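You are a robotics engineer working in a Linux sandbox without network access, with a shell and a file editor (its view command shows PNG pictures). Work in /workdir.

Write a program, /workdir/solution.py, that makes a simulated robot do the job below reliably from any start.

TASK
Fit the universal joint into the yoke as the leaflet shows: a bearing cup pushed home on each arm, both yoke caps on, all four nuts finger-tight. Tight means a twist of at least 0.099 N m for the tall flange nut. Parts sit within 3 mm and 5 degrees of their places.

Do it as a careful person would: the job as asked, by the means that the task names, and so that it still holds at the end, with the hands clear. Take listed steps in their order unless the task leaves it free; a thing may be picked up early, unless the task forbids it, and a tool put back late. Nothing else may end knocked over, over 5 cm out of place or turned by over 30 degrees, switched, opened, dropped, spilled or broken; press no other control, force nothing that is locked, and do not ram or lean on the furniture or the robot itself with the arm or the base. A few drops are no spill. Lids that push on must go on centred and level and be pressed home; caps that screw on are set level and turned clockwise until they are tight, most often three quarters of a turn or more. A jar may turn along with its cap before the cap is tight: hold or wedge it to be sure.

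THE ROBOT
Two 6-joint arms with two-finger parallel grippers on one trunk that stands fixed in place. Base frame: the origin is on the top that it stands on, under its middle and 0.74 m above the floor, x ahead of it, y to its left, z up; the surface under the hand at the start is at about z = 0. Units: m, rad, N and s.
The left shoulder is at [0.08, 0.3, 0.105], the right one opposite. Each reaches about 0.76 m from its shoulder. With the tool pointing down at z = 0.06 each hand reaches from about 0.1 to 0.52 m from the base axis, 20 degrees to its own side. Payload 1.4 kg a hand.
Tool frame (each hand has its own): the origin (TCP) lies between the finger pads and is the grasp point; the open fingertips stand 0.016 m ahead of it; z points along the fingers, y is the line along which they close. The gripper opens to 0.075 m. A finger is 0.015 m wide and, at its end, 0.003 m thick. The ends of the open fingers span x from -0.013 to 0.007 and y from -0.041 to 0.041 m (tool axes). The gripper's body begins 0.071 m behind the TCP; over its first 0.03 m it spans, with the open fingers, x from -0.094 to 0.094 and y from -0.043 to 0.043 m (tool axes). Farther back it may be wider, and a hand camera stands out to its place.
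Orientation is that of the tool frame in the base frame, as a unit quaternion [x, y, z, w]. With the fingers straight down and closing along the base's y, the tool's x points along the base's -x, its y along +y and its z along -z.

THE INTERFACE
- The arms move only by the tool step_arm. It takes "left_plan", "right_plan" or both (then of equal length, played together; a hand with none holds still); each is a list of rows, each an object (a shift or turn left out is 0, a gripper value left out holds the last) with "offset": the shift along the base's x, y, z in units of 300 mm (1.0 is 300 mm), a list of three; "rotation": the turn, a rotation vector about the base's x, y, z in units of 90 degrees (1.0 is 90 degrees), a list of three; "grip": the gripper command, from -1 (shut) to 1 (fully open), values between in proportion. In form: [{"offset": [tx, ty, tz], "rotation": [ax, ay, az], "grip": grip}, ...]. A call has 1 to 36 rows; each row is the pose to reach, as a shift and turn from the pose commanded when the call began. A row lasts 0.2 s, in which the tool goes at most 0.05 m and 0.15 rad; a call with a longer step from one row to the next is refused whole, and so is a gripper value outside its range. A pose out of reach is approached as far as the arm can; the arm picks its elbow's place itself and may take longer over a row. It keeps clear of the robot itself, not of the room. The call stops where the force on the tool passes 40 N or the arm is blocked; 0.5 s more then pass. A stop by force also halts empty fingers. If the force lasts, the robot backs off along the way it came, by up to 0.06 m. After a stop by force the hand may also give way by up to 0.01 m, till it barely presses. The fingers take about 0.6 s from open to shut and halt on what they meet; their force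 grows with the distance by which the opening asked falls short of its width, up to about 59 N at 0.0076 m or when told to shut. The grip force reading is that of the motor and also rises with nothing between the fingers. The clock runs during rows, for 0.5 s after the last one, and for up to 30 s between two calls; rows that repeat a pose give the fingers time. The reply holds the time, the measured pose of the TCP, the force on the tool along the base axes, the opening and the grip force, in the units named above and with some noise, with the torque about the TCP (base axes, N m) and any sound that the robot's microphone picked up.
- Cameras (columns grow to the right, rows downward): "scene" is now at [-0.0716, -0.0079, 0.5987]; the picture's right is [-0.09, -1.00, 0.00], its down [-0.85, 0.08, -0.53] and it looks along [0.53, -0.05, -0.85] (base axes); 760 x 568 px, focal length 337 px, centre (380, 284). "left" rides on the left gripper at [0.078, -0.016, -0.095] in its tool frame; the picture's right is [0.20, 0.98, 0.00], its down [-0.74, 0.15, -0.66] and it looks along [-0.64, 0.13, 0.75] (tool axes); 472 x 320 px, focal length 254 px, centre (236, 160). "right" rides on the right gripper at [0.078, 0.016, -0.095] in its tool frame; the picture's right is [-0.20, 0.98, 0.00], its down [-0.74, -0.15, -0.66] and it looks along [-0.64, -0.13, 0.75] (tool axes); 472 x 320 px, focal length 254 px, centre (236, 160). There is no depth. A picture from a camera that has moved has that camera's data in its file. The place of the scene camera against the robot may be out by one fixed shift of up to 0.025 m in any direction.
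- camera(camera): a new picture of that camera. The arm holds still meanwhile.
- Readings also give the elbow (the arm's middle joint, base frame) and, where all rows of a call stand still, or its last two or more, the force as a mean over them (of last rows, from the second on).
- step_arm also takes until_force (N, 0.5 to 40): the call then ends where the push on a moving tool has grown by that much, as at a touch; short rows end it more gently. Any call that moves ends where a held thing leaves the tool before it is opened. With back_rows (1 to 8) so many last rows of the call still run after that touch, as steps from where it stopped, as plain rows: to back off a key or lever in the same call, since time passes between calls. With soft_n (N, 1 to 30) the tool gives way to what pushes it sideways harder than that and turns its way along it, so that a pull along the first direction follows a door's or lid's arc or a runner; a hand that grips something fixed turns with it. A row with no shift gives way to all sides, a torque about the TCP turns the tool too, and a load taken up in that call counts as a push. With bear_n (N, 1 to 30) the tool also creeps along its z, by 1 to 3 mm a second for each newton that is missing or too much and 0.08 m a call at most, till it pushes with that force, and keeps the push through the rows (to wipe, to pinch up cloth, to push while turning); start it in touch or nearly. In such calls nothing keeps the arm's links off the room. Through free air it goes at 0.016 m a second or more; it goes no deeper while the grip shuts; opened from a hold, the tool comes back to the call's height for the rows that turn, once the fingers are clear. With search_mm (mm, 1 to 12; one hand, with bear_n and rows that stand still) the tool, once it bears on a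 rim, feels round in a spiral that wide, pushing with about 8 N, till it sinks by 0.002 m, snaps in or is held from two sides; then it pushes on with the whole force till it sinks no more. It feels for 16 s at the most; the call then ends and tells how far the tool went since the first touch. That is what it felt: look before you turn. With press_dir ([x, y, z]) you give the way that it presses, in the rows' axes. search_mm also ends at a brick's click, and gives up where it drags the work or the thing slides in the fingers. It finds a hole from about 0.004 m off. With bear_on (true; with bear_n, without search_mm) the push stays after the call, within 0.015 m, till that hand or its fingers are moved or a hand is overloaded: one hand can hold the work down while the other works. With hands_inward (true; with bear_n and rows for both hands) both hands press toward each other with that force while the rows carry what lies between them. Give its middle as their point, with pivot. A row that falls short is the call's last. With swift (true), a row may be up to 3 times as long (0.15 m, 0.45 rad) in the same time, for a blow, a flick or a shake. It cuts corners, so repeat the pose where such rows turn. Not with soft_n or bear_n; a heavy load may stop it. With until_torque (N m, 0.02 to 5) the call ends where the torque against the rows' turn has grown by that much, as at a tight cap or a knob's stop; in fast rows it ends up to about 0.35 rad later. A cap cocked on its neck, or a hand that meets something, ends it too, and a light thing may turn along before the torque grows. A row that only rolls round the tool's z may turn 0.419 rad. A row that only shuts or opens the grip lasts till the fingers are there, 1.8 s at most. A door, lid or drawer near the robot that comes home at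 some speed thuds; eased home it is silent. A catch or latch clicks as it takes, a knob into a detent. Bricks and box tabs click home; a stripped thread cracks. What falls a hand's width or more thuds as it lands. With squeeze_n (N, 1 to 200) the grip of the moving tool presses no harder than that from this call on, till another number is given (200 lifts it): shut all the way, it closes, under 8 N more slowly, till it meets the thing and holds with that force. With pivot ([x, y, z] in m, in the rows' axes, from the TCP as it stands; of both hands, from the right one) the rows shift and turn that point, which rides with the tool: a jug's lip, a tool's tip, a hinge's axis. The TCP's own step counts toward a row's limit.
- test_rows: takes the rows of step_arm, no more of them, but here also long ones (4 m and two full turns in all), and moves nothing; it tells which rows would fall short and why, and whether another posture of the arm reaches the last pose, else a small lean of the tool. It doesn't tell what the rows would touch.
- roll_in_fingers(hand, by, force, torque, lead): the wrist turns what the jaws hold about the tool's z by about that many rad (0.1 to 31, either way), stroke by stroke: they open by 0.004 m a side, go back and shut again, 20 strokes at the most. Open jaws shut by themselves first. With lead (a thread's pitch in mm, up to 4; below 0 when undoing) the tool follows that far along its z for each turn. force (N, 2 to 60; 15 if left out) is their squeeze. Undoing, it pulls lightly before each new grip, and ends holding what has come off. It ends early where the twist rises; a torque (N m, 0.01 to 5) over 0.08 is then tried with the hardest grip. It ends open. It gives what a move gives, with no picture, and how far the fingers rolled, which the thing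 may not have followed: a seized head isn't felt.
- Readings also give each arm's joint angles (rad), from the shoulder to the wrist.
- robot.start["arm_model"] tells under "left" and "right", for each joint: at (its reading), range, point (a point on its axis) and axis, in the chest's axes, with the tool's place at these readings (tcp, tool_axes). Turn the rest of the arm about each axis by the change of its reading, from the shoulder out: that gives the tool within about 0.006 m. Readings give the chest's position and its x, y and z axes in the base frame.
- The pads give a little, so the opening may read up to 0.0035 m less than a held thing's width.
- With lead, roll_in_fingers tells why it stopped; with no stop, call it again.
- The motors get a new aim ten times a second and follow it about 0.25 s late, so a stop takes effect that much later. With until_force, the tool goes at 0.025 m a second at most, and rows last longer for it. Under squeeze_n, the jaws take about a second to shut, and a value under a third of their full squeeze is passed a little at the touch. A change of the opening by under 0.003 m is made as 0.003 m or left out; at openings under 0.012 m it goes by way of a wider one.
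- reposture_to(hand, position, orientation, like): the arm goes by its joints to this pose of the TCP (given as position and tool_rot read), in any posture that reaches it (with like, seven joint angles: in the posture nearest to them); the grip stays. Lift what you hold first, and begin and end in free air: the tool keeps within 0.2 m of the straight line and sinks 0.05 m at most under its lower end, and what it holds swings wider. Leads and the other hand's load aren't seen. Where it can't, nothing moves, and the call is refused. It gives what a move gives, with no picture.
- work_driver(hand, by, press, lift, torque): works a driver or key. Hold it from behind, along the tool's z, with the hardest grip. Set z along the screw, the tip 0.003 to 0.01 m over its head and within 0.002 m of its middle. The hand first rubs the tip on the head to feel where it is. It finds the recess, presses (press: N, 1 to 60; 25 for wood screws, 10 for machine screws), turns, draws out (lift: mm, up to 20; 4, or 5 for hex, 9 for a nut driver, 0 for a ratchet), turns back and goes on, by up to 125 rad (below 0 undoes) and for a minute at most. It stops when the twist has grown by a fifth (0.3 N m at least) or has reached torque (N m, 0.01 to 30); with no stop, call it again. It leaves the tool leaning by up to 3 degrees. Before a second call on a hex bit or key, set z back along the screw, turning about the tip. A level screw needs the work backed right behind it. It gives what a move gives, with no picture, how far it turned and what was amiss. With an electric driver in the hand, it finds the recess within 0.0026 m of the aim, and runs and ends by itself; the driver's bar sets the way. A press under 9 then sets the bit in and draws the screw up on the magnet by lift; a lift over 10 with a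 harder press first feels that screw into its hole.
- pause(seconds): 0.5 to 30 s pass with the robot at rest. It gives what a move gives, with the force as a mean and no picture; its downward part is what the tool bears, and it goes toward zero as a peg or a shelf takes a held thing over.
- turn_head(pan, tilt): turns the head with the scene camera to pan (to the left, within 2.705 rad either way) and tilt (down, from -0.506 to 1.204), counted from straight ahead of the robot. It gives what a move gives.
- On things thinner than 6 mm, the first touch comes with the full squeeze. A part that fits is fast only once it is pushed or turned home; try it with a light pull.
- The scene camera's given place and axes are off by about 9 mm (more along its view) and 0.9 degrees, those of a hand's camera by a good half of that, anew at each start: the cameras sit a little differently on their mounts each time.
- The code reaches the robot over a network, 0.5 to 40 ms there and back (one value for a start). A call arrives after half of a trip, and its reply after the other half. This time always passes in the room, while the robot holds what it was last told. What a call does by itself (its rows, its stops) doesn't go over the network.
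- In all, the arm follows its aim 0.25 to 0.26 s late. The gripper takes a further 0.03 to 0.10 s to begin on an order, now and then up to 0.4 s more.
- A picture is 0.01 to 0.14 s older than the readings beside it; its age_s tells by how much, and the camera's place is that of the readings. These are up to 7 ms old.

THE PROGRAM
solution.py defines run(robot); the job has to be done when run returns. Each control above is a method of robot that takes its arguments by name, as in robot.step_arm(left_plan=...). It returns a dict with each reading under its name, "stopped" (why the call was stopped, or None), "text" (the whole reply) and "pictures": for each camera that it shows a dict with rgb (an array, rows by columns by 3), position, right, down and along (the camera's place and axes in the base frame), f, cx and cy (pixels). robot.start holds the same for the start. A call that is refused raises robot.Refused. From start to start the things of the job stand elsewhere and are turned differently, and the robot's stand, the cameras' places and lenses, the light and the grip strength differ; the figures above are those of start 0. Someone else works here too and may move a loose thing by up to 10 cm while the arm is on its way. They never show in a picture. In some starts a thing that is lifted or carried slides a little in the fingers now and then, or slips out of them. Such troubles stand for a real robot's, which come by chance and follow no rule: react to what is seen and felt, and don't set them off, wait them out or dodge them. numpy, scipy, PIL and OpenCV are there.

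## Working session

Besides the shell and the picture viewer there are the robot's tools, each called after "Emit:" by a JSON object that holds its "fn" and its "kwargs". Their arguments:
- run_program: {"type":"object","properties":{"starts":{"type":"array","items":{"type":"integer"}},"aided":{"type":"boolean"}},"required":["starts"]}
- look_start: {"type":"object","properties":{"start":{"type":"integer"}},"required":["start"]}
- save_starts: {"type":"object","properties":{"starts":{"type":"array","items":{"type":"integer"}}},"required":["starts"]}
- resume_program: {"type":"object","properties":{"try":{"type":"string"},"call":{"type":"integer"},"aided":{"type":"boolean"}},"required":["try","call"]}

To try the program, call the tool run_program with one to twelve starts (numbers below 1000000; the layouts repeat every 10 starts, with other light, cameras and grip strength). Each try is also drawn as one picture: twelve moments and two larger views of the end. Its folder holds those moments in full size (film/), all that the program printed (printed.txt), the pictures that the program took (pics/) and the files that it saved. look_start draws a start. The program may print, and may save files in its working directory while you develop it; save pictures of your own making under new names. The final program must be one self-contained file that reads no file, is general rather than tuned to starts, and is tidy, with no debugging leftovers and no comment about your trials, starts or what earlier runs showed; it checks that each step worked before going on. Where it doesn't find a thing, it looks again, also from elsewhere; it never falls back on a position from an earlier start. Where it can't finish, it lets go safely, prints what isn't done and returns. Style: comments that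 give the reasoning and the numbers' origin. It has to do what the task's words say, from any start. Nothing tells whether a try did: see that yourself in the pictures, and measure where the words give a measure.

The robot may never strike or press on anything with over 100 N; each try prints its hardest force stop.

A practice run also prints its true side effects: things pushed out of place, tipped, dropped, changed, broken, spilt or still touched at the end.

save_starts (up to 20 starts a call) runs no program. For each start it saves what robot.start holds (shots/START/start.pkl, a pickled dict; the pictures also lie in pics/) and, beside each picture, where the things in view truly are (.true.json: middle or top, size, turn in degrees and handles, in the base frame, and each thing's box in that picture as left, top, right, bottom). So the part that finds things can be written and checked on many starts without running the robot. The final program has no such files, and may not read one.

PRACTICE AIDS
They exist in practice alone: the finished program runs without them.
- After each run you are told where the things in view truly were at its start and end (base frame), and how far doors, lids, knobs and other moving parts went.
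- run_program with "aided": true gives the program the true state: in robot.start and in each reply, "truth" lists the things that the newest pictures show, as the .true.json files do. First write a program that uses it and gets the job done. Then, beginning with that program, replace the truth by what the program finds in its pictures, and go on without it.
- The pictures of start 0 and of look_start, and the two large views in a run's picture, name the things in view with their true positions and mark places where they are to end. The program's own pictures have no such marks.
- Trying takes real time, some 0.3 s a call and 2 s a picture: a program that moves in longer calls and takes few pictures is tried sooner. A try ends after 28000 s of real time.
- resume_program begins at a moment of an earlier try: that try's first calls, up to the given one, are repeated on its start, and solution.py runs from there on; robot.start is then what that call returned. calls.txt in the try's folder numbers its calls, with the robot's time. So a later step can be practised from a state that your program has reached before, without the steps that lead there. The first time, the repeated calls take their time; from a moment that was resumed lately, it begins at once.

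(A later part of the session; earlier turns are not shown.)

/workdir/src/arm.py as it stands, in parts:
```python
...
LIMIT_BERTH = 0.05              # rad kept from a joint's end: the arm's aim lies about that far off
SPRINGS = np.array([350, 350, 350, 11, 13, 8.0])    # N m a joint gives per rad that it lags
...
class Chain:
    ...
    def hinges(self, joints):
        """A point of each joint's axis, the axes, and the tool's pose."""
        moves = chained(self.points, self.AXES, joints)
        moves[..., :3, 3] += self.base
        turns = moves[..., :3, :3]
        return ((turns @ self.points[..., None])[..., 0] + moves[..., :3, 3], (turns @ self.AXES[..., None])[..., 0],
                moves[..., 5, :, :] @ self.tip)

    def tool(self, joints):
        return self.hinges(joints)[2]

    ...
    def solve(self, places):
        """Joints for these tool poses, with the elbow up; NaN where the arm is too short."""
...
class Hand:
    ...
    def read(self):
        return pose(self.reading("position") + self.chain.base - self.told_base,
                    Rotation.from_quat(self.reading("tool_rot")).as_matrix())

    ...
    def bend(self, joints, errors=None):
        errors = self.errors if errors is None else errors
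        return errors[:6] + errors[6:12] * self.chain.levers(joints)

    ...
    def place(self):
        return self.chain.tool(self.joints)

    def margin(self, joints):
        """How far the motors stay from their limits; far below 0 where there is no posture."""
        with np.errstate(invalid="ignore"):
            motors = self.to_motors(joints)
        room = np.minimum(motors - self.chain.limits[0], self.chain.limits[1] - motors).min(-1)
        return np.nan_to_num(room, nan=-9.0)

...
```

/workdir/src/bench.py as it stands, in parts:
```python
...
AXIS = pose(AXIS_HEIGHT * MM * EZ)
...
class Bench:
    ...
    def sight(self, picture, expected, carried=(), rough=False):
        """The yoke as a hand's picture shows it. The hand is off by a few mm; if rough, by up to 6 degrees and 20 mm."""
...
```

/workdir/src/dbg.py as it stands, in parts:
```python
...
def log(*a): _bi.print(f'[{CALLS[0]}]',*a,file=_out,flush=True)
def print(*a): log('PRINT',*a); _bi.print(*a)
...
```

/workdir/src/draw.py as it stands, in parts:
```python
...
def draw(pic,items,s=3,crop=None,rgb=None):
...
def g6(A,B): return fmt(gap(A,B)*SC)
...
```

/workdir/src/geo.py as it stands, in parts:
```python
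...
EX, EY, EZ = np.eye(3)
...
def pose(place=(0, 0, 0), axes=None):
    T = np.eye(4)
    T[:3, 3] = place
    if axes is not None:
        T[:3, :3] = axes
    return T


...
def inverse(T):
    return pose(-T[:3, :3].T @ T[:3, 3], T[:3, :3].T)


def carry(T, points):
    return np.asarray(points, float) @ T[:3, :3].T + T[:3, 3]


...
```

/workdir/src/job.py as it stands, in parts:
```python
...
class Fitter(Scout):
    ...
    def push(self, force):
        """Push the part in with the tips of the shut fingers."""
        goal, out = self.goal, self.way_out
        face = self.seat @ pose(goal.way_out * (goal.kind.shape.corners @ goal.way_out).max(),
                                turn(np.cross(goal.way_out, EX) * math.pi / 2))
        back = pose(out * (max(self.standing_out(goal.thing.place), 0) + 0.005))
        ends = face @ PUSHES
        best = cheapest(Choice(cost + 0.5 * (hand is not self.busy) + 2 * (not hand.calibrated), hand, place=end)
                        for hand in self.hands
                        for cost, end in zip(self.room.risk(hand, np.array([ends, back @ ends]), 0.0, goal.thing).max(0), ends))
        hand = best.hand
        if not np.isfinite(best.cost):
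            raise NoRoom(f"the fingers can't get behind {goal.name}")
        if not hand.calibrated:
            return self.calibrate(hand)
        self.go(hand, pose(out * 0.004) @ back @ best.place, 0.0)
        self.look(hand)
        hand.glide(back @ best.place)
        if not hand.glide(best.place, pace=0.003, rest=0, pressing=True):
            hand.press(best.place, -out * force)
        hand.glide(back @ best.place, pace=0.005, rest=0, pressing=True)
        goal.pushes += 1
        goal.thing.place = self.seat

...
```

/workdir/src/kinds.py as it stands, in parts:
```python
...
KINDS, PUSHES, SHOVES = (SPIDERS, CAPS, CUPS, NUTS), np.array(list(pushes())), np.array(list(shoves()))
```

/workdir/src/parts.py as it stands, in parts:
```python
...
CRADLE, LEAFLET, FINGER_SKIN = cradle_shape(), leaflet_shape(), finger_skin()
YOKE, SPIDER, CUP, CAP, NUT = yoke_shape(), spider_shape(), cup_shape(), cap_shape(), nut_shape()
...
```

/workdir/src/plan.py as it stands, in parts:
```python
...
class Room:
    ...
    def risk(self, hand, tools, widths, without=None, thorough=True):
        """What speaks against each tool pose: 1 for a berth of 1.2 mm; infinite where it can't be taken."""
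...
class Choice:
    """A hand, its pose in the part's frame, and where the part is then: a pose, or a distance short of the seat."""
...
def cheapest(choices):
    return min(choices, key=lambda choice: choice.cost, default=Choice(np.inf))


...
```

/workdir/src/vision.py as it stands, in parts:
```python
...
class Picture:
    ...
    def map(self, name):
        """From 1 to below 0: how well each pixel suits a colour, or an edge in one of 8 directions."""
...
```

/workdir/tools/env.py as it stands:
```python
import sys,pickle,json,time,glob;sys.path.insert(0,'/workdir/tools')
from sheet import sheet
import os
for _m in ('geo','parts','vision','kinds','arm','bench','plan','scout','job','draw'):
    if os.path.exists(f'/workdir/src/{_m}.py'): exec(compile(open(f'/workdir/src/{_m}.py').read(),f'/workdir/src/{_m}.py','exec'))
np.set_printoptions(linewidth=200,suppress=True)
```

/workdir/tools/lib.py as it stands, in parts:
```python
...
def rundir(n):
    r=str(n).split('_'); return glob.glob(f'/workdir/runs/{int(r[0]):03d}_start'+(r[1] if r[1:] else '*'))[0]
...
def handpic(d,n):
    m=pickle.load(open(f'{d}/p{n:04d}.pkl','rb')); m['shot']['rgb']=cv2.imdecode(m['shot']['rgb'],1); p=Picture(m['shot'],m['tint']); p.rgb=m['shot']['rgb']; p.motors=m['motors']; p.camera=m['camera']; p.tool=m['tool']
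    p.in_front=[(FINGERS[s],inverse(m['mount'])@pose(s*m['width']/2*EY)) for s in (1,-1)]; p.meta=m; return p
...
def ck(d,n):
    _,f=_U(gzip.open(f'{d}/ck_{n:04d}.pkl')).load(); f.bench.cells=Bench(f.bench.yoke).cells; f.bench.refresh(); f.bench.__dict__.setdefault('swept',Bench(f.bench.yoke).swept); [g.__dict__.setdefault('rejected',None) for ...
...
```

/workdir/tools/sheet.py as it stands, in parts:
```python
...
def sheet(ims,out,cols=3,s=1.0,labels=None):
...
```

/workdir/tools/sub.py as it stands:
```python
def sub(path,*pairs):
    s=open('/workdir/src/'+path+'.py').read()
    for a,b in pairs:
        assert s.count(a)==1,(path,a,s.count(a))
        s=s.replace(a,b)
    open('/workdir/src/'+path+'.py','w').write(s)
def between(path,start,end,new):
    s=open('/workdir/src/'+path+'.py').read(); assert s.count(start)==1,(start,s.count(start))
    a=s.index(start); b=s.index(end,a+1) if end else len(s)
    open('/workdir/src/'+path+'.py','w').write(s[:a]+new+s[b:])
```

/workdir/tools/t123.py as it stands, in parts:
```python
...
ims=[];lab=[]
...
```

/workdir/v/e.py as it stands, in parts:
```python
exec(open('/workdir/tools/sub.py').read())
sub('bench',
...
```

```bash
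cd /workdir && cat src/arm.py
```

```text
# ---------------------------------------------------------------- arms

MOVING = [0, 1, 3, 4, 5, 6]     # the third of the seven joints listed is a dummy
UPRIGHT = np.array([0, 0, 0, 0, math.pi / 2, 0])    # the joints' readings with the arm straight up
LIMIT_BERTH = 0.05              # rad kept from a joint's end: the arm's aim lies about that far off
SPRINGS = np.array([350, 350, 350, 11, 13, 8.0])    # N m a joint gives per rad that it lags
OPENING = 0.075


class Trouble(Exception):
    """A step did not go as planned."""


class NoRoom(Trouble):
    """A step was not begun, since no pose for it keeps clear of all things."""


class DeadEnd(Exception):
    """Trying again would not help."""


def chained(points, axes, angles):
    """How each link of a chain moves when its joints turn by these angles."""
    cross, angles = np.cross(np.eye(3), axes[:, None]), np.asarray(angles)[..., None, None]
    turns = np.eye(3) + np.sin(angles) * cross + (1 - np.cos(angles)) * (cross @ cross)
    moves = np.zeros(turns.shape[:-2] + (4, 4))
    moves[..., :3, :3], moves[..., 3, 3] = turns, 1
    moves[..., :3, 3] = points - (turns @ points[..., None])[..., 0]
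    for k in range(1, len(axes)):
        moves[..., k, :, :] = moves[..., k - 1, :, :] @ moves[..., k, :, :]
    return moves


class Chain:
    """An arm's geometry, from the robot's own description. All methods take many postures at once.

    Angles count from the upright arm. That lies in one plane, and its last two axes meet in the wrist.
    """

    AXES = np.array([EZ, EY, EY, EY, EX, EZ])

    def __init__(self, model, chest):
        points, axes = np.array(model["point"])[MOVING] + chest, unit(np.array(model["axis"])[MOVING])
        moves = chained(points, axes, UPRIGHT - np.array(model["at"])[MOVING])
        self.signs = np.sign(((moves[:, :3, :3] @ axes[..., None])[..., 0] * self.AXES).sum(1))
        self.limits = np.sort(self.angles(np.array(model["range"]).T), axis=0)
        self.limits[0, 2] = 0.35        # at 0.24 rad the arm is straight, and small moves take the elbow far
        self.base = points[0] * [1, 1, 0]
        self.points = (np.array([carry(*pair) for pair in zip(moves, points)]) - self.base) * [1, 0, 1]
        self.points[4:] = self.points[5, 0], 0, self.points[4, 2]
        self.tip = pose((carry(moves[5], np.add(model["tcp"], chest)) - self.base) * [1, 0, 1])

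    def angles(self, readings):
        return (np.asarray(readings)[..., MOVING] - UPRIGHT) * self.signs

    def hinges(self, joints):
        """A point of each joint's axis, the axes, and the tool's pose."""
        moves = chained(self.points, self.AXES, joints)
        moves[..., :3, 3] += self.base
        turns = moves[..., :3, :3]
        return ((turns @ self.points[..., None])[..., 0] + moves[..., :3, 3], (turns @ self.AXES[..., None])[..., 0],
                moves[..., 5, :, :] @ self.tip)

    def tool(self, joints):
        return self.hinges(joints)[2]

    def planar(self):
        """Shoulder, upper arm, forearm and wrist link as complex numbers z + ix: a pitch multiplies them."""
        flat = self.points[1:5, 2] + 1j * self.points[1:5, 0]
        return flat[0], np.diff(flat)

    def levers(self, joints):
        """The moment of a unit weight at the wrist about each joint."""
        outward = (self.planar()[1] * np.exp(1j * np.cumsum(joints[..., 1:4], axis=-1))).imag
        levers = np.zeros(joints.shape)
        levers[..., 1:4] = np.cumsum(outward[..., ::-1], axis=-1)[..., ::-1]
        return levers

    def solve(self, places):
        """Joints for these tool poses, with the elbow up; NaN where the arm is too short."""
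        places = np.asarray(places)
        axes = places[..., :3, :3]
        wrist = places[..., :3, 3] + axes @ (self.points[5] - self.tip[:3, 3]) - self.base
        bearing = np.arctan2(wrist[..., 1], wrist[..., 0])
        cos, sin = np.cos(bearing), np.sin(bearing)
        normal = cos[..., None] * axes[..., 1, :] - sin[..., None] * axes[..., 0, :]    # the plane's, in tool axes
        pitch = np.arctan2(cos * axes[..., 0, 2] + sin * axes[..., 1, 2], axes[..., 2, 2])
        root, (upper, fore, last) = self.planar()
        span = wrist[..., 2] + 1j * np.hypot(wrist[..., 0], wrist[..., 1]) - root - last * np.exp(1j * pitch)
        with np.errstate(invalid="ignore"):
            elbow = np.arccos((abs(span) ** 2 - abs(upper) ** 2 - abs(fore) ** 2) / (2 * abs(upper * fore)))
            elbow -= np.angle(fore / upper)
            shoulder = np.angle(span / (upper + fore * np.exp(1j * elbow)))
            return np.stack([bearing, shoulder, elbow, wrap(pitch - shoulder - elbow),
                             -np.arcsin(normal[..., 2]), np.arctan2(normal[..., 0], normal[..., 1])], -1)


class Link:
    """The robot, and its newest readings."""

    def __init__(self, robot):
        self.robot, self.now = robot, dict(robot.start)

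    def do(self, control, **arguments):
        try:
            reply = getattr(self.robot, control)(**arguments)
        except self.robot.Refused as refusal:
            raise Trouble(f"{control} was refused: {refusal}") from None
        self.now.update(reply)
        return reply


class Hand:
    """One arm with its gripper and camera. Poses in and out are true ones, not the motors' readings."""

    def __init__(self, link, side):
        self.link, self.side = link, side
        self.chain = Chain(link.now["arm_model"][side], np.array(link.now["chest position"]))
        self.told_base = self.chain.base
        self.errors = np.zeros(12)      # each joint's offset, and its sag for each metre of lever
        self.play = np.zeros(6)         # what the last sighting showed beyond that, in the joints
        self.calibrated = False
        self.bench_tint = None
        self.grip, self.aim = 1.0, self.motors
        self.home = self.motors         # where it waits; at the start it stands clear of everything
        picture = Picture(link.now["pictures"][side])
        self.told_mount = inverse(self.read) @ picture.told
        self.mount, self.mount_share = self.told_mount, 0.6
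        self.find_fingers(picture)

    def reading(self, name):
        return self.link.now[f"{self.side}_{name}"]

    @property
    def width(self):
        return self.reading("grip_width")

    @property
    def read(self):
        return pose(self.reading("position") + self.chain.base - self.told_base,
                    Rotation.from_quat(self.reading("tool_rot")).as_matrix())

    @property
    def motors(self):
        """The tool's pose is read more finely than the joints, so the joints are reckoned from it."""
        rough, fine = self.chain.angles(self.reading("joint angles")), self.chain.solve(self.read)
        return fine if np.abs(fine - rough).max() < 0.05 else rough

    def bend(self, joints, errors=None):
        errors = self.errors if errors is None else errors
        return errors[:6] + errors[6:12] * self.chain.levers(joints)

    def from_motors(self, motors):
        return motors + self.bend(motors) + self.play

    def to_motors(self, joints):
        return joints - self.play - self.bend(joints - self.errors[:6])

    @property
    def joints(self):
        return self.from_motors(self.motors)

    @property
    def place(self):
        return self.chain.tool(self.joints)

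    def margin(self, joints):
        """How far the motors stay from their limits; far below 0 where there is no posture."""
        with np.errstate(invalid="ignore"):
            motors = self.to_motors(joints)
        room = np.minimum(motors - self.chain.limits[0], self.chain.limits[1] - motors).min(-1)
        return np.nan_to_num(room, nan=-9.0)

    # ---- seeing

    def fingers(self):
        return [(FINGERS[side], pose(side * self.width / 2 * EY)) for side in (1, -1)]

    def find_fingers(self, picture):
        """The fingers are in every picture: where they show tells how the camera truly sits."""
        picture = picture.seen_from(self.told_mount)
        starts = [pose(self.told_mount[:3, 2] * depth * MM) for depth in range(-12, 13, 4)]
        for _, start in picture.search(self.fingers(), starts, 26, level=False)[:4]:
            match = picture.fit(self.fingers(), start, np.eye(4), belief(4, 0.3), reaches=(6, 4, 3, 2, 2))
            if match.share > self.mount_share:
                self.mount, self.mount_share = inverse(match.place) @ self.told_mount, match.share

    def look(self, mend_mount=False):
        picture = Picture(self.link.do("camera", camera=self.side)["pictures"][self.side], self.bench_tint)
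        if mend_mount:
            self.find_fingers(picture)
        self.bench_tint = picture.bench_tint
        picture.motors, picture.tool = self.motors, self.place
        picture.camera = picture.tool @ self.mount
        picture.in_front = [(shape, inverse(self.mount) @ T) for shape, T in self.fingers()]
        return picture

    def calibrate(self, target, sightings, known=None):
        """Fit the joints' errors and the base's place to sightings of a known pose.

        Each sighting is (motors, that pose in the camera's frame). Gives how far each is then off.
        A hand that is known already tells where the trunk stands.
        """
        motors, seen = (np.array(column) for column in zip(*sightings))
        self.chain.base = self.told_base + (known.chain.base - known.told_base if known else 0)
        # Offsets of a few degrees, sag of about one, a camera known to a millimetre, and the
        # scene camera's error, which all places on the bench have in common.
        spreads = np.r_[np.full(12, 3 * DEG), np.full(3, 0.7 * MM), np.full(3, 0.3 * DEG), np.full(2, 0.003 if known else 0.015)]

        def misses(scaled):
            x = scaled * spreads
            places = self.chain.tool(motors + self.bend(motors, x)) @ nudged(self.mount, x[12:18]) @ seen
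            shifts = places[:, :3, 3] + np.r_[x[18:], 0] - target[:3, 3]
            turns = turn_vector(places[:, :3, :3] @ target[:3, :3].T)
            return np.r_[shifts.ravel() / (0.6 * MM), turns.ravel() / (0.3 * DEG), scaled]

        fitted = least_squares(misses, np.zeros(20), loss="soft_l1", f_scale=2)
        x = fitted.x * spreads
        self.errors, self.play, self.chain.base = x[:12], np.zeros(6), self.chain.base + np.r_[x[18:], 0]
        return np.linalg.norm(fitted.fun[:3 * len(motors)].reshape(-1, 3), axis=1) * 0.6 * MM

    def correct(self, picture, true, seen):
        """A fixed thing at its true pose showed as if at another: the hand is off by the difference."""
        shift = true @ inverse(seen)
        picture.tool, picture.camera = shift @ picture.tool, shift @ picture.camera
        joints = self.chain.solve(picture.tool)
        if np.isfinite(joints).all():
            self.play = joints - picture.motors - self.bend(picture.motors)

    # ---- its own room

    def body(self, width):
        """The gripper, the wrist and the camera as balls in the tool's frame: x, y, z, radius."""
        camera, stalk = self.mount[:3, 3] - 0.009 * self.mount[:3, 2], np.array([-0.014, 0, -0.125])
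        groups = [(grid((-82, -44, -4), (-31, 0, 31), [-70]) * MM, 14),
                  (grid([-90], (-38, 0, 38), [-59]) * MM, 6.5),
                  (grid((-62, -30, -2), np.array([-1, 1]) * (width / 2 / MM + 14), [-60]) * MM, 13),
                  (grid([-44], [0], (-100, -135, -170, -205)) * MM, 36),
                  (np.linspace(stalk, camera, 4)[1:3], 11), ([camera], 20)]
        return np.vstack([np.c_[points, np.full(len(points), radius * MM)] for points, radius in groups])

    def balls(self, joints, width=OPENING):
        """For each posture the centres of the hand's balls, then 7 of the forearm, then 4 of the upper arm; and radii.

        The forearm runs 60 mm beside the elbow, and the housing of the wrist's motor stands out by 110 mm.
        """
        points, axes, tools = self.chain.hinges(np.reshape(joints, (-1, 6)))
        body, (_, shoulder, elbow, end, wrist, _) = self.body(width), points.swapaxes(0, 1)
        corner = elbow + 0.17 * (end - elbow) - 0.2 * np.cross(axes[:, 2], end - elbow)
        links = [*(wrist - out * axes[:, 4] for out in (0.04, 0.083)), *np.linspace(corner, end, 5), *np.linspace(shoulder, elbow, 6)[2:]]
        return (np.concatenate([carry_each(tools, body[:, :3]), np.stack(links, 1)], 1),
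                np.r_[body[:, 3], 0.032, 0.032, np.full(9, 0.043)])

    # ---- moving

    def aimed(self, pressing=True):
        return self.from_motors(self.aim) if pressing else self.joints

    def run(self, path, width=None, pressing=False, **options):
        """Send rows through these postures; gives why the move ended early, or None.

        Rows count from the arm's own aim, which lies a little off where it stands. In free air that
        lag is kept, so each move takes out the miss of the one before. While pressing it must not
        add up, so then the rows count from the posture that was last aimed at.
        """
        if width is not None:
            self.grip = float(np.clip(2 * width / OPENING - 1, -1, 1))
        stations = [self.aim if pressing else self.motors]
        for motors in self.to_motors(np.array(path)):       # a row may go 0.05 m and 0.15 rad at most
            step = gap(*self.chain.tool([stations[-1], motors]))
            turning = max(size(step[3:]), np.abs(motors - stations[-1])[[0, 5]].sum())
            count = 1 + int(max(size(step[:3]) / 0.044, turning / (0.4 if options.get("swift") else 0.14)))
            stations += list(np.linspace(stations[-1], motors, count + 1)[1:])
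        for first in range(0, len(stations) - 1, 36):
            here, *places = self.chain.tool(stations[first:first + 37])
            rows = [{"offset": (step[:3] / 0.3).tolist(), "rotation": (step[3:] / (math.pi / 2)).tolist(),
                     "grip": self.grip} for step in (gap(here, there).round(7) for there in places)]
            reply = self.link.do("step_arm", **{self.side + "_plan": rows}, **options)
            ending = reply["stopped"] or ("out of reach" if "out of reach" in reply["text"] else None)
            if ending:
                self.aim = self.motors
                return ending
        self.aim = stations[-1]
        return None

    def glide(self, *places, pace=0.012, rest=2, pressing=False, **options):
        """Go on straight lines through the poses, so far in a row, and rest for some rows."""
        poses, last = [], self.chain.tool(self.aimed(pressing))
        for place in places:
            step = gap(last, place)
            count = max(1, math.ceil(size(step[:3]) / pace), math.ceil(size(step[3:]) / 0.135))
            poses += [nudged(last, step * (k + 1) / count) for k in range(count)]
            last = place
        path = self.chain.solve(poses)
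        if self.margin(path).min() < -0.02:
            raise Trouble("a straight move is out of reach")
        return self.run(list(path) + [path[-1]] * rest, pressing=pressing, **options)

    def roll(self, place):
        """Roll to a pose near by, the way round that the last joint allows, with the TCP on a straight line."""
        ends = np.array([self.joints, self.chain.solve(place)])
        tools = self.chain.tool(np.linspace(*ends, 2 + int(np.abs(ends[1] - ends[0])[[0, 5]].sum() / 0.33)))
        tools[:, :3, 3] = np.linspace(*tools[[0, -1], :3, 3], len(tools))
        return self.run([*self.chain.solve(tools[1:]), ends[1], ends[1]], swift=True)

    def open_to(self, width, **options):
        return self.run([self.aimed()], width, pressing=True, **options)

    def press(self, place, force, sway=np.zeros((2, 3)), pressing=True):
        """Go to a pose and press with the fingertips: aim beyond it by what each joint's spring needs for its share.

        On the way the hand goes round an ellipse with the two half-axes of sway, which swells and dies away.
        """
        joints = self.chain.solve(place)
        if self.margin(joints) < -0.02:
            return "out of reach"
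        points, axes, _ = self.chain.hinges(joints)
        aim = joints + np.cross(axes, carry(place, FINGER_SKIN[0] * EZ) - points) @ force / SPRINGS
        shares = np.linspace(0, 1, 21 if sway.any() else 6)[1:, None]
        offsets = np.c_[np.sin(5 * math.pi * shares), np.cos(5 * math.pi * shares)] @ sway * np.clip(5 * (1 - shares), 0, 1)
        swaying = np.nan_to_num(self.chain.solve([pose(offset) @ place for offset in offsets]) - joints)
        start = self.aimed(pressing)
        return self.run(list(start + np.minimum(1.3 * shares, 1) * (aim - start) + swaying) + [aim], pressing=pressing)
```

```bash
cd /workdir && cat > /tmp/e4.py <<'EOF'
exec(open('/workdir/tools/sub.py').read())
sub('arm',
('''    def press(self, place, force, sway=np.zeros((2, 3)), pressing=True):
        """Go to a pose and press with the fingertips: aim beyond it by what each joint's spring needs for its share.

        On the way the hand goes round an ellipse with the two half-axes of sway, which swells and dies away.
        """
        joints = self.chain.solve(place)
        if self.margin(joints) < -0.02:
            return "out of reach"
        points, axes, _ = self.chain.hinges(joints)
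        aim = joints + np.cross(axes, carry(place, FINGER_SKIN[0] * EZ) - points) @ force / SPRINGS
''','''    def beyond(self, joints, force):
        """For a force at the fingertips, the aim lies beyond the posture by what each joint's spring needs for its share."""
        points, axes, tools = self.chain.hinges(joints)
        tips = (tools @ pose(FINGER_SKIN[0] * EZ))[..., None, :3, 3]
        return joints + np.cross(axes, tips - points) @ force / SPRINGS

    def press(self, place, force, sway=np.zeros((2, 3)), pressing=True):
        """Go to a pose and press with the fingertips.

        On the way the hand goes round an ellipse with the two half-axes of sway, which swells and dies away.
        """
        joints = self.chain.solve(place)
        if self.margin(joints) < -0.02:
            return "out of reach"
        aim = self.beyond(joints, force)
'''))
sub('job',
('''        ends = face @ PUSHES
        best = cheapest(Choice(cost + 0.5 * (hand is not self.busy) + 2 * (not hand.calibrated), hand, place=end)
                        for hand in self.hands
                        for cost, end in zip(self.room.risk(hand, np.array([ends, back @ ends]), 0.0, goal.thing).max(0), ends))
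        hand = best.hand
''','''        ends, choices = face @ PUSHES, []
        for hand in self.hands:
            costs = self.room.risk(hand, np.array([ends, back @ ends]), 0.0, goal.thing).max(0)
            costs += 3 * (hand.margin(hand.beyond(hand.chain.solve(ends), -out * force)) < LIMIT_BERTH)
            choices.append(Choice(costs.min() + 0.5 * (hand is not self.busy) + 2 * (not hand.calibrated), hand, place=ends[costs.argmin()]))
        best = cheapest(choices)
        hand = best.hand
'''))
EOF
python3 /tmp/e4.py; cat > tools/t130.py <<'EOF'
exec(open('/workdir/tools/lib.py').read())
d=rundir('53_136'); f=ck(d,308); b=f.bench; f.watch=None
held=f.held; ims=[]
for n in (311,313,315,317,319,320,322,324,326,328):
    p=handpic(d,n); car=[(held.kind.shape,p.tool@held.place)]
    h=[h for h in f.hands if h.side==p.meta['side']][0]
    j=p.motors+h.bend(p.motors); exp=p.tool@inverse(h.chain.tool(j))@b.yoke
    m=b.sight(p,exp,car); m2=b.sight(p,m.place,car); m3=b.sight(p,m2.place,car); m4=b.sight(p,exp,car,rough=True)
    print(n,*[f'{x.share:.2f} {g6(exp@AXIS,x.place@AXIS)}' for x in (m,m2,m3,m4)])
    ims.append(draw(p,[(YOKE,max((m,m2,m3,m4),key=lambda x:x.share).place)],2,rgb=p.rgb))
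sheet(ims[:4],'v/a.png',2,0.9)
EOF
OMP_NUM_THREADS=1 python3 tools/t130.py
```

```text
311 0.31 [-7.1 -2.2 -6.3 0.3 0.1 -0.2] 0.63 [-4.5 -2.1 -6.2 0.1 1.0 -0.2] 0.78 [-4.7 -2.1 -5.3 -0.2 2.1 -0.3] 0.83 [-4.8 -1.9 -5.1 -0.6 2.8 -0.6]
313 0.39 [-7.7 -4.0 -1.1 0.0 0.1 -0.5] 0.77 [-4.2 -1.9 -5.6 -0.4 1.4 -0.6] 0.92 [-4.4 -2.0 -5.5 -0.6 2.3 -0.5] 0.57 [-7.2 -0.9 -2.3 -0.5 2.6 -4.2]
315 0.33 [-6.5 -1.8 -6.6 -0.4 0.0 0.6] 0.62 [-4.8 -1.9 -6.8 -0.3 0.7 0.3] 0.87 [-5.0 -1.4 -5.4 -0.6 2.0 -0.3] 0.86 [-5.1 -1.4 -5.2 -0.7 2.6 -0.4]
317 0.51 [-4.8 -1.5 -6.5 0.0 -0.1 -0.1] 0.58 [-4.4 -1.4 -5.8 -0.1 0.6 -0.1] 0.74 [-4.6 -1.3 -5.5 -0.5 1.6 -0.3] 0.83 [-4.9 -1.4 -5.1 -0.8 2.5 -0.2]
319 0.37 [-6.6 -1.4 -4.8 -0.2 -0.0 0.3] 0.67 [-4.8 -2.2 -6.7 -0.2 0.8 0.4] 0.72 [-4.9 -2.3 -6.7 -0.2 1.3 0.5] 0.74 [-4.9 -1.7 -5.1 -0.8 2.4 -0.3]
320 0.34 [-5.9 -2.6 -7.6 0.1 0.2 0.2] 0.69 [-4.7 -2.1 -6.6 -0.0 0.7 0.3] 0.71 [-4.8 -2.2 -6.7 -0.1 1.2 0.4] 0.74 [-4.9 -1.7 -5.1 -0.7 2.4 -0.3]
322 0.28 [-6.0 -3.9 -2.7 0.1 -0.2 0.1] 0.59 [-4.6 -2.8 -6.8 0.3 0.7 -0.1] 0.66 [-4.8 -2.9 -6.7 0.1 1.5 0.0] 0.83 [-4.9 -2.5 -5.5 -0.6 2.6 -0.4]
324 0.33 [-6.2 -3.8 -7.9 0.2 0.0 0.4] 0.66 [-4.6 -2.7 -6.7 0.3 0.7 0.3] 0.68 [-4.8 -2.9 -6.8 -0.0 1.4 0.3] 0.89 [-4.8 -2.2 -5.1 -0.6 2.6 -0.5]
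326 0.38 [-5.6 -1.8 -6.7 -0.5 0.0 0.2] 0.64 [-4.8 -1.8 -7.3 -0.5 0.4 0.0] 0.76 [-4.7 -1.4 -5.7 -0.7 1.4 -0.4] 0.82 [-5.1 -1.6 -5.3 -0.8 2.4 -0.3]
328 0.35 [-5.9 -0.8 -3.8 -0.3 -0.0 0.3] 0.63 [-4.6 -1.8 -7.4 -0.2 0.6 0.2] 0.70 [-4.6 -1.6 -6.2 -0.5 1.4 -0.0] 0.85 [-4.8 -1.4 -5.3 -0.7 2.4 -0.3]
```

View /workdir/v/a.png

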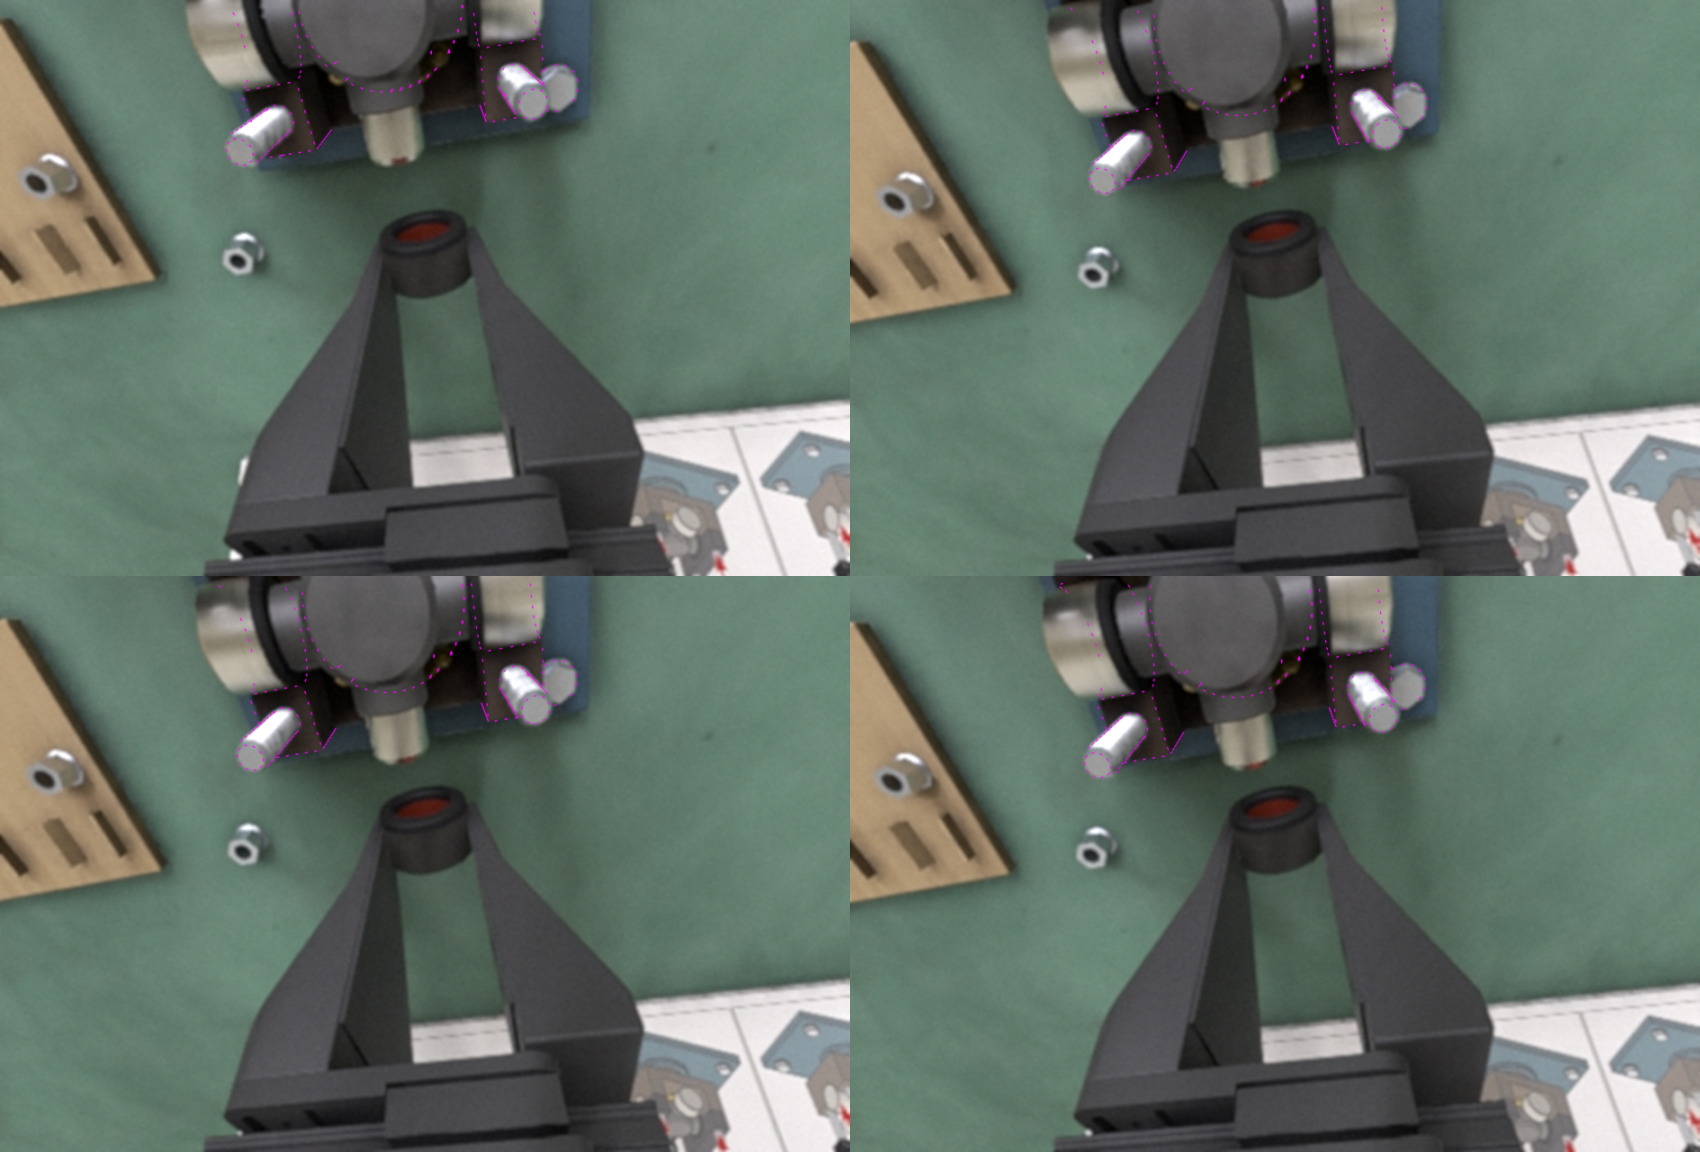

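```bash
cd /workdir && cat > tools/t131.py <<'EOF'
exec(open('/workdir/tools/lib.py').read())
import re
from multiprocessing import Pool
cv2.setNumThreads(1)
def one(d):
    best={}
    for l in open(d+'/log.txt'):
        m=re.match(r'\[(\d+)\]\s+fit YOKE ([\d.]+) n(\d+)',l)
        if m: n=int(m[1]); best[n]=max(best.get(n,(0,0)),(float(m[2]),int(m[3])))
    cks=sorted(int(x[-8:-4]) for x in glob.glob(d+'/ck_*.pkl')); out=[]; cur=None
    for n,(s,c) in best.items():
        if s>0.62 or c<=40 or not os.path.exists(f'{d}/p{n:04d}.pkl') or n<=cks[0]: continue
        k=max(x for x in cks if x<n)
        if cur!=k: f=ck(d,k); cur=k
        b=f.bench; p=handpic(d,n); held=f.held; car=[(held.kind.shape,p.tool@held.place)] if held else []
        h=[h for h in f.hands if h.side==p.meta['side']][0]
        if not h.calibrated: continue
        j=p.motors+h.bend(p.motors); exp=p.tool@inverse(h.chain.tool(j))@b.yoke
        t=time.time(); m=b.sight(p,exp,car,rough=True)
        out.append(f'{d[-3:]} {n} {"held" if held else "    "} {s:.2f} n{c} -> {m.share:.2f} n{m.count} {g6(exp@AXIS,m.place@AXIS)} {time.time()-t:.1f}s')
    return len(best),out
for c,o in Pool(2).map(one,sorted(glob.glob('runs/05[23]_start*'))):
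    print(c,len(o)); print('\n'.join(o[:14]))
EOF
OMP_NUM_THREADS=1 python3 tools/t131.py | grep -v '^$' | cut -c1-110 | head -190
```

```text
269 4
122 268      0.62 n202 -> 0.67 n203 [-0.6 -1.6 -1.5 1.2 -0.3 0.2] 0.4s
122 483      0.32 n143 -> 0.84 n131 [-0.4 -3.6 0.3 0.2 0.5 -0.0] 0.5s
122 626      0.60 n51 -> 0.60 n40 [-2.3 10.8 0.3 -0.9 3.1 -0.3] 0.4s
122 745      0.37 n139 -> 0.71 n145 [0.0 -2.9 -0.6 0.3 0.0 0.0] 0.5s
366 10
124 492      0.54 n57 -> 0.67 n41 [-6.4 7.2 0.2 1.0 -0.7 0.4] 0.3s
124 814      0.41 n41 -> 0.59 n36 [-0.2 -6.8 0.8 1.9 0.4 1.7] 0.4s
124 829 held 0.44 n51 -> 0.47 n32 [-0.8 -8.7 0.6 2.2 -2.7 -0.4] 0.4s
124 1021      0.43 n245 -> 0.68 n229 [-0.7 -3.1 0.0 -0.0 0.0 0.1] 0.7s
124 1023      0.53 n235 -> 0.67 n236 [-2.0 -0.9 0.4 -0.9 -0.2 0.3] 0.6s
124 1045 held 0.61 n357 -> 0.63 n355 [2.0 2.2 -0.1 0.2 0.8 0.9] 0.9s
124 1047 held 0.61 n389 -> 0.62 n374 [0.9 0.6 0.0 0.1 0.8 0.8] 0.9s
124 1070 held 0.62 n238 -> 0.65 n231 [-1.1 0.6 -2.7 -0.4 0.8 -0.8] 0.7s
124 1073      0.60 n241 -> 0.62 n227 [0.2 1.6 -0.1 -0.0 0.8 -0.4] 0.6s
124 1228 held 0.45 n344 -> 0.85 n361 [1.8 -3.1 0.3 -1.1 -0.1 -0.5] 0.9s
320 2
125 116 held 0.28 n157 -> 0.77 n130 [-9.0 -4.9 -8.2 -0.7 1.9 -0.2] 0.3s
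125 600      0.59 n84 -> 0.66 n84 [0.1 -0.8 0.9 1.9 0.2 -0.1] 0.4s
234 0
240 1
127 550      0.60 n137 -> 0.71 n150 [-0.9 -2.8 -0.8 0.2 0.2 1.4] 0.5s
260 8
128 162      0.50 n122 -> 0.49 n121 [-1.5 0.1 0.3 0.4 0.2 -0.2] 0.3s
128 164      0.43 n120 -> 0.43 n110 [4.9 3.3 -3.8 -1.8 -0.3 -3.1] 0.3s
128 166      0.45 n76 -> 0.42 n52 [-3.2 30.9 -7.0 -0.5 1.6 -0.8] 0.2s
128 168      0.47 n45 -> 0.00 n0 [35.3 56.0 48.7 0.0 0.0 0.0] 0.2s
128 170      0.48 n47 -> 0.00 n0 [35.2 58.2 48.3 0.0 0.0 0.0] 0.2s
128 172      0.50 n47 -> 0.00 n0 [35.7 57.0 49.1 0.0 0.0 0.0] 0.2s
128 174      0.53 n50 -> 0.00 n0 [36.7 58.6 50.0 0.0 0.0 0.0] 0.2s
128 178 held 0.44 n97 -> 0.51 n96 [-1.8 1.0 -0.5 0.4 0.5 0.2] 0.3s
288 11
129 126 held 0.62 n108 -> 0.64 n106 [-0.1 1.3 -0.2 -0.4 -0.1 -0.1] 0.3s
129 262      0.56 n45 -> 0.61 n41 [0.6 -4.8 6.5 2.5 -2.2 1.8] 0.3s
129 650      0.42 n136 -> 0.69 n137 [-0.7 -2.3 -1.7 0.2 0.0 0.2] 0.4s
129 652      0.54 n147 -> 0.34 n115 [-6.0 -3.8 8.2 1.0 -0.3 0.6] 0.4s
129 654      0.50 n116 -> 0.56 n109 [-2.6 -3.1 -1.8 0.1 -0.0 2.1] 0.4s
129 656      0.50 n105 -> 0.46 n86 [-0.3 -0.8 3.0 -0.3 2.1 -0.6] 0.4s
129 658      0.52 n101 -> 0.60 n102 [-0.5 -0.6 -4.6 1.0 -0.9 -0.1] 0.4s
129 779      0.54 n185 -> 0.54 n182 [-1.2 -1.1 1.6 1.4 0.3 -0.3] 0.5s
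129 781      0.57 n95 -> 0.56 n95 [0.3 0.7 -0.6 0.2 0.0 -0.1] 0.5s
129 783      0.62 n50 -> 0.59 n50 [-0.1 0.3 -0.4 0.5 -0.1 0.2] 0.4s
129 785      0.47 n56 -> 0.55 n55 [1.4 0.5 -0.9 1.2 0.6 1.3] 0.4s
258 5
130 381      0.51 n98 -> 0.62 n114 [2.8 -5.4 -7.8 -0.3 -0.2 0.4] 0.4s
130 383      0.54 n89 -> 0.65 n96 [5.0 -7.2 -7.2 -0.1 0.7 -0.2] 0.4s
130 385      0.62 n79 -> 0.84 n75 [-4.4 -0.7 -0.2 1.3 1.1 -0.2] 0.4s
130 387      0.61 n79 -> 0.65 n88 [3.4 -6.0 -4.5 1.2 1.1 -0.3] 0.4s
130 389      0.59 n82 -> 0.76 n84 [-4.3 -0.9 0.0 1.3 1.0 -0.1] 0.4s
338 14
131 109 held 0.58 n191 -> 0.74 n193 [-5.3 -1.4 -2.3 0.1 0.8 0.1] 0.3s
131 113 held 0.38 n187 -> 0.77 n202 [-5.5 -1.3 -1.9 0.1 0.9 0.3] 0.3s
131 117 held 0.50 n161 -> 0.79 n164 [-4.8 -1.9 -2.5 0.0 0.7 0.1] 0.3s
131 252      0.40 n74 -> 0.57 n68 [-0.1 4.5 1.4 2.0 1.0 -0.1] 0.3s
131 917      0.56 n130 -> 0.76 n126 [-0.7 -2.2 -1.9 -0.5 0.2 0.0] 0.5s
131 932      0.61 n62 -> 0.69 n48 [5.8 -2.3 -7.5 2.4 0.4 0.9] 0.4s
131 939      0.60 n161 -> 0.62 n157 [-4.6 -1.9 5.5 1.1 -0.9 0.3] 0.5s
131 969      0.43 n231 -> 0.68 n224 [-4.0 -2.3 -2.8 -1.1 -0.0 -0.4] 0.6s
131 1028      0.62 n470 -> 0.64 n469 [-4.0 -0.4 -2.9 0.4 0.6 0.2] 0.9s
131 1048      0.47 n193 -> 0.69 n191 [-3.2 -2.1 -3.0 -0.3 -0.0 0.6] 0.6s
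131 1050      0.56 n169 -> 0.51 n166 [-3.5 -1.7 -6.9 -0.3 -0.2 1.3] 0.5s
131 1052      0.55 n125 -> 0.57 n119 [-3.5 -2.2 -4.8 -0.1 -1.2 0.1] 0.5s
131 1054      0.62 n99 -> 0.65 n101 [-1.8 -2.4 -3.7 -0.3 0.0 -0.3] 0.5s
131 1057 held 0.47 n199 -> 0.59 n93 [-21.0 8.1 -2.2 -1.4 -1.7 1.0] 0.5s
301 4
132 164      0.49 n72 -> 0.72 n64 [-4.1 1.0 -1.8 0.4 0.0 0.9] 0.3s
132 174 held 0.46 n47 -> 0.46 n46 [-24.1 -4.4 -0.6 0.0 -2.6 -3.1] 0.2s
132 473      0.62 n44 -> 0.83 n46 [-4.2 -0.2 -3.5 2.0 0.4 -0.2] 0.3s
132 938      0.47 n205 -> 0.77 n217 [-2.4 -3.3 0.1 0.2 0.7 -0.3] 0.7s
246 0
256 6
142 96      0.60 n84 -> 0.64 n77 [0.3 -2.0 0.3 0.4 0.8 -0.6] 0.3s
142 153      0.24 n70 -> 0.32 n83 [-3.4 9.4 -14.0 -3.7 -2.9 0.4] 0.3s
142 161 held 0.29 n84 -> 0.32 n121 [-6.8 -22.4 -32.3 0.8 -3.7 1.0] 0.3s
142 198      0.62 n104 -> 0.72 n103 [-1.3 -0.4 -0.3 1.4 -0.4 -0.0] 0.3s
142 457      0.60 n143 -> 0.77 n138 [-2.1 1.2 -0.2 -0.4 -0.2 -0.6] 0.4s
142 588 held 0.53 n242 -> 0.84 n246 [0.0 -3.7 -0.2 -0.2 0.6 0.1] 0.6s
315 5
134 170      0.60 n46 -> 0.74 n51 [1.0 -25.4 -1.4 1.3 1.1 0.2] 0.2s
134 172      0.57 n43 -> 0.71 n42 [3.4 -15.2 15.0 -0.4 1.9 0.4] 0.3s
134 174      0.53 n48 -> 0.75 n41 [3.7 -15.2 14.8 -0.2 2.0 0.3] 0.3s
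134 471      0.50 n98 -> 0.52 n97 [6.4 0.6 -2.4 -3.6 -0.8 -5.9] 0.4s
134 1024      0.44 n309 -> 0.57 n311 [-2.9 -1.8 3.8 -0.7 0.7 0.6] 0.7s
252 0
311 23
136 148      0.51 n216 -> 0.81 n214 [-4.2 0.8 -1.8 -0.3 1.5 -0.3] 0.4s
136 311 held 0.31 n108 -> 0.83 n112 [-4.8 -1.9 -5.1 -0.6 2.8 -0.6] 0.3s
136 313 held 0.39 n104 -> 0.57 n104 [-7.2 -0.9 -2.3 -0.5 2.6 -4.2] 0.3s
136 315 held 0.33 n105 -> 0.86 n111 [-5.1 -1.4 -5.2 -0.7 2.6 -0.4] 0.3s
136 317 held 0.51 n110 -> 0.83 n116 [-4.9 -1.4 -5.1 -0.8 2.5 -0.2] 0.3s
136 319 held 0.37 n108 -> 0.74 n119 [-4.9 -1.7 -5.1 -0.8 2.4 -0.3] 0.3s
136 320 held 0.34 n108 -> 0.74 n119 [-4.9 -1.7 -5.1 -0.7 2.4 -0.3] 0.3s
136 322 held 0.28 n114 -> 0.83 n111 [-4.9 -2.5 -5.5 -0.6 2.6 -0.4] 0.3s
136 324 held 0.33 n108 -> 0.89 n110 [-4.8 -2.2 -5.1 -0.6 2.6 -0.5] 0.4s
136 326 held 0.38 n110 -> 0.82 n113 [-5.1 -1.6 -5.3 -0.8 2.4 -0.3] 0.4s
136 328 held 0.35 n111 -> 0.85 n117 [-4.8 -1.4 -5.3 -0.7 2.4 -0.3] 0.6s
136 329 held 0.36 n109 -> 0.90 n116 [-4.8 -1.4 -5.2 -0.7 2.4 -0.3] 0.3s
136 429      0.49 n113 -> 0.60 n121 [-2.7 -2.2 -6.7 -1.6 0.4 -0.0] 0.3s
136 431      0.48 n87 -> 0.81 n89 [-2.5 -1.4 -5.2 -1.2 1.5 -0.1] 0.3s
242 3
137 705      0.60 n92 -> 0.75 n93 [-1.6 -2.8 0.6 -0.6 1.1 2.0] 0.5s
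137 712 held 0.62 n56 -> 0.73 n57 [0.7 1.3 -3.3 -2.4 1.3 1.2] 0.4s
137 844 held 0.59 n87 -> 0.69 n86 [-1.3 0.9 -2.5 -2.6 1.8 0.5] 0.5s
245 0
267 3
139 758      0.52 n97 -> 0.60 n101 [1.9 -1.1 -0.3 -0.0 0.1 -0.7] 0.4s
139 760      0.49 n55 -> 0.54 n67 [2.5 -0.3 -1.0 -2.1 3.9 2.6] 0.4s
139 762      0.61 n55 -> 0.62 n55 [0.3 0.0 -0.5 -0.8 0.4 0.9] 0.4s
259 0
271 4
141 273 held 0.58 n146 -> 0.69 n139 [0.5 0.4 0.8 -2.9 2.2 0.6] 0.3s
141 275 held 0.60 n123 -> 0.75 n120 [-2.1 -0.6 0.5 -2.2 2.3 -0.2] 0.3s
141 279 held 0.62 n121 -> 0.81 n121 [-1.5 -0.3 1.5 -2.9 2.4 0.2] 0.3s
141 567      0.60 n170 -> 0.76 n175 [-1.4 -1.0 -2.0 1.7 -0.2 0.6] 0.5s
252 0
249 7
152 407      0.54 n126 -> 0.70 n143 [-1.5 -3.0 -2.8 0.5 1.3 -0.0] 0.4s
152 427      0.57 n171 -> 0.78 n176 [-0.1 -2.9 -2.2 -0.3 0.4 0.1] 0.4s
152 435      0.59 n85 -> 0.51 n82 [-1.0 0.8 -0.2 0.8 0.6 -0.3] 0.4s
152 437      0.56 n64 -> 0.65 n71 [-1.6 -2.8 -2.6 -1.2 0.7 -0.1] 0.3s
152 709      0.60 n171 -> 0.72 n173 [-2.0 -0.9 -1.1 1.7 1.0 -0.1] 0.5s
152 711      0.61 n172 -> 0.74 n160 [-4.3 0.7 -3.0 -0.7 -1.2 0.9] 0.5s
152 715      0.62 n182 -> 0.70 n156 [-4.6 0.9 -2.9 -1.1 -1.1 1.2] 0.5s
367 35
161 174      0.59 n50 -> 0.61 n49 [-1.7 -4.0 -0.9 0.6 0.3 1.1] 0.2s
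161 901      0.40 n220 -> 0.68 n214 [-2.2 -2.3 -1.0 0.3 0.2 -0.1] 0.6s
161 903      0.39 n185 -> 0.61 n184 [-2.9 -2.3 0.4 1.5 0.4 0.4] 0.5s
161 905      0.39 n166 -> 0.63 n157 [-2.7 -2.1 -0.9 0.6 0.3 0.4] 0.5s
161 908 held 0.35 n220 -> 0.68 n208 [-2.6 -2.2 -0.7 0.4 0.2 0.1] 0.6s
161 929 held 0.60 n430 -> 0.62 n422 [0.5 -2.0 -0.3 0.3 -0.1 -0.8] 0.9s
161 931 held 0.59 n412 -> 0.59 n408 [-0.4 -1.2 -0.1 0.3 -0.2 -0.6] 0.9s
161 942 held 0.61 n376 -> 0.59 n374 [0.1 -2.1 -0.1 0.3 -0.0 -0.6] 0.9s
161 944 held 0.58 n378 -> 0.59 n375 [-0.0 -1.6 -0.1 0.3 -0.0 -0.6] 0.9s
161 946 held 0.52 n348 -> 0.52 n350 [-0.1 -1.2 -0.4 0.2 -0.2 -0.2] 0.8s
161 948 held 0.51 n371 -> 0.52 n374 [0.2 -1.4 -0.8 -0.1 -0.0 -0.1] 0.9s
161 950 held 0.56 n366 -> 0.58 n365 [1.1 -2.4 -1.2 -0.2 -0.1 -0.4] 0.9s
161 954 held 0.61 n415 -> 0.60 n416 [-0.2 -1.8 0.1 0.2 -0.1 -0.5] 0.9s
161 956 held 0.62 n380 -> 0.63 n374 [0.1 -1.2 -0.0 0.2 -0.1 -0.8] 0.9s
241 1
162 367 held 0.50 n162 -> 0.89 n174 [-0.4 -2.9 0.7 0.3 0.2 0.2] 0.4s
```

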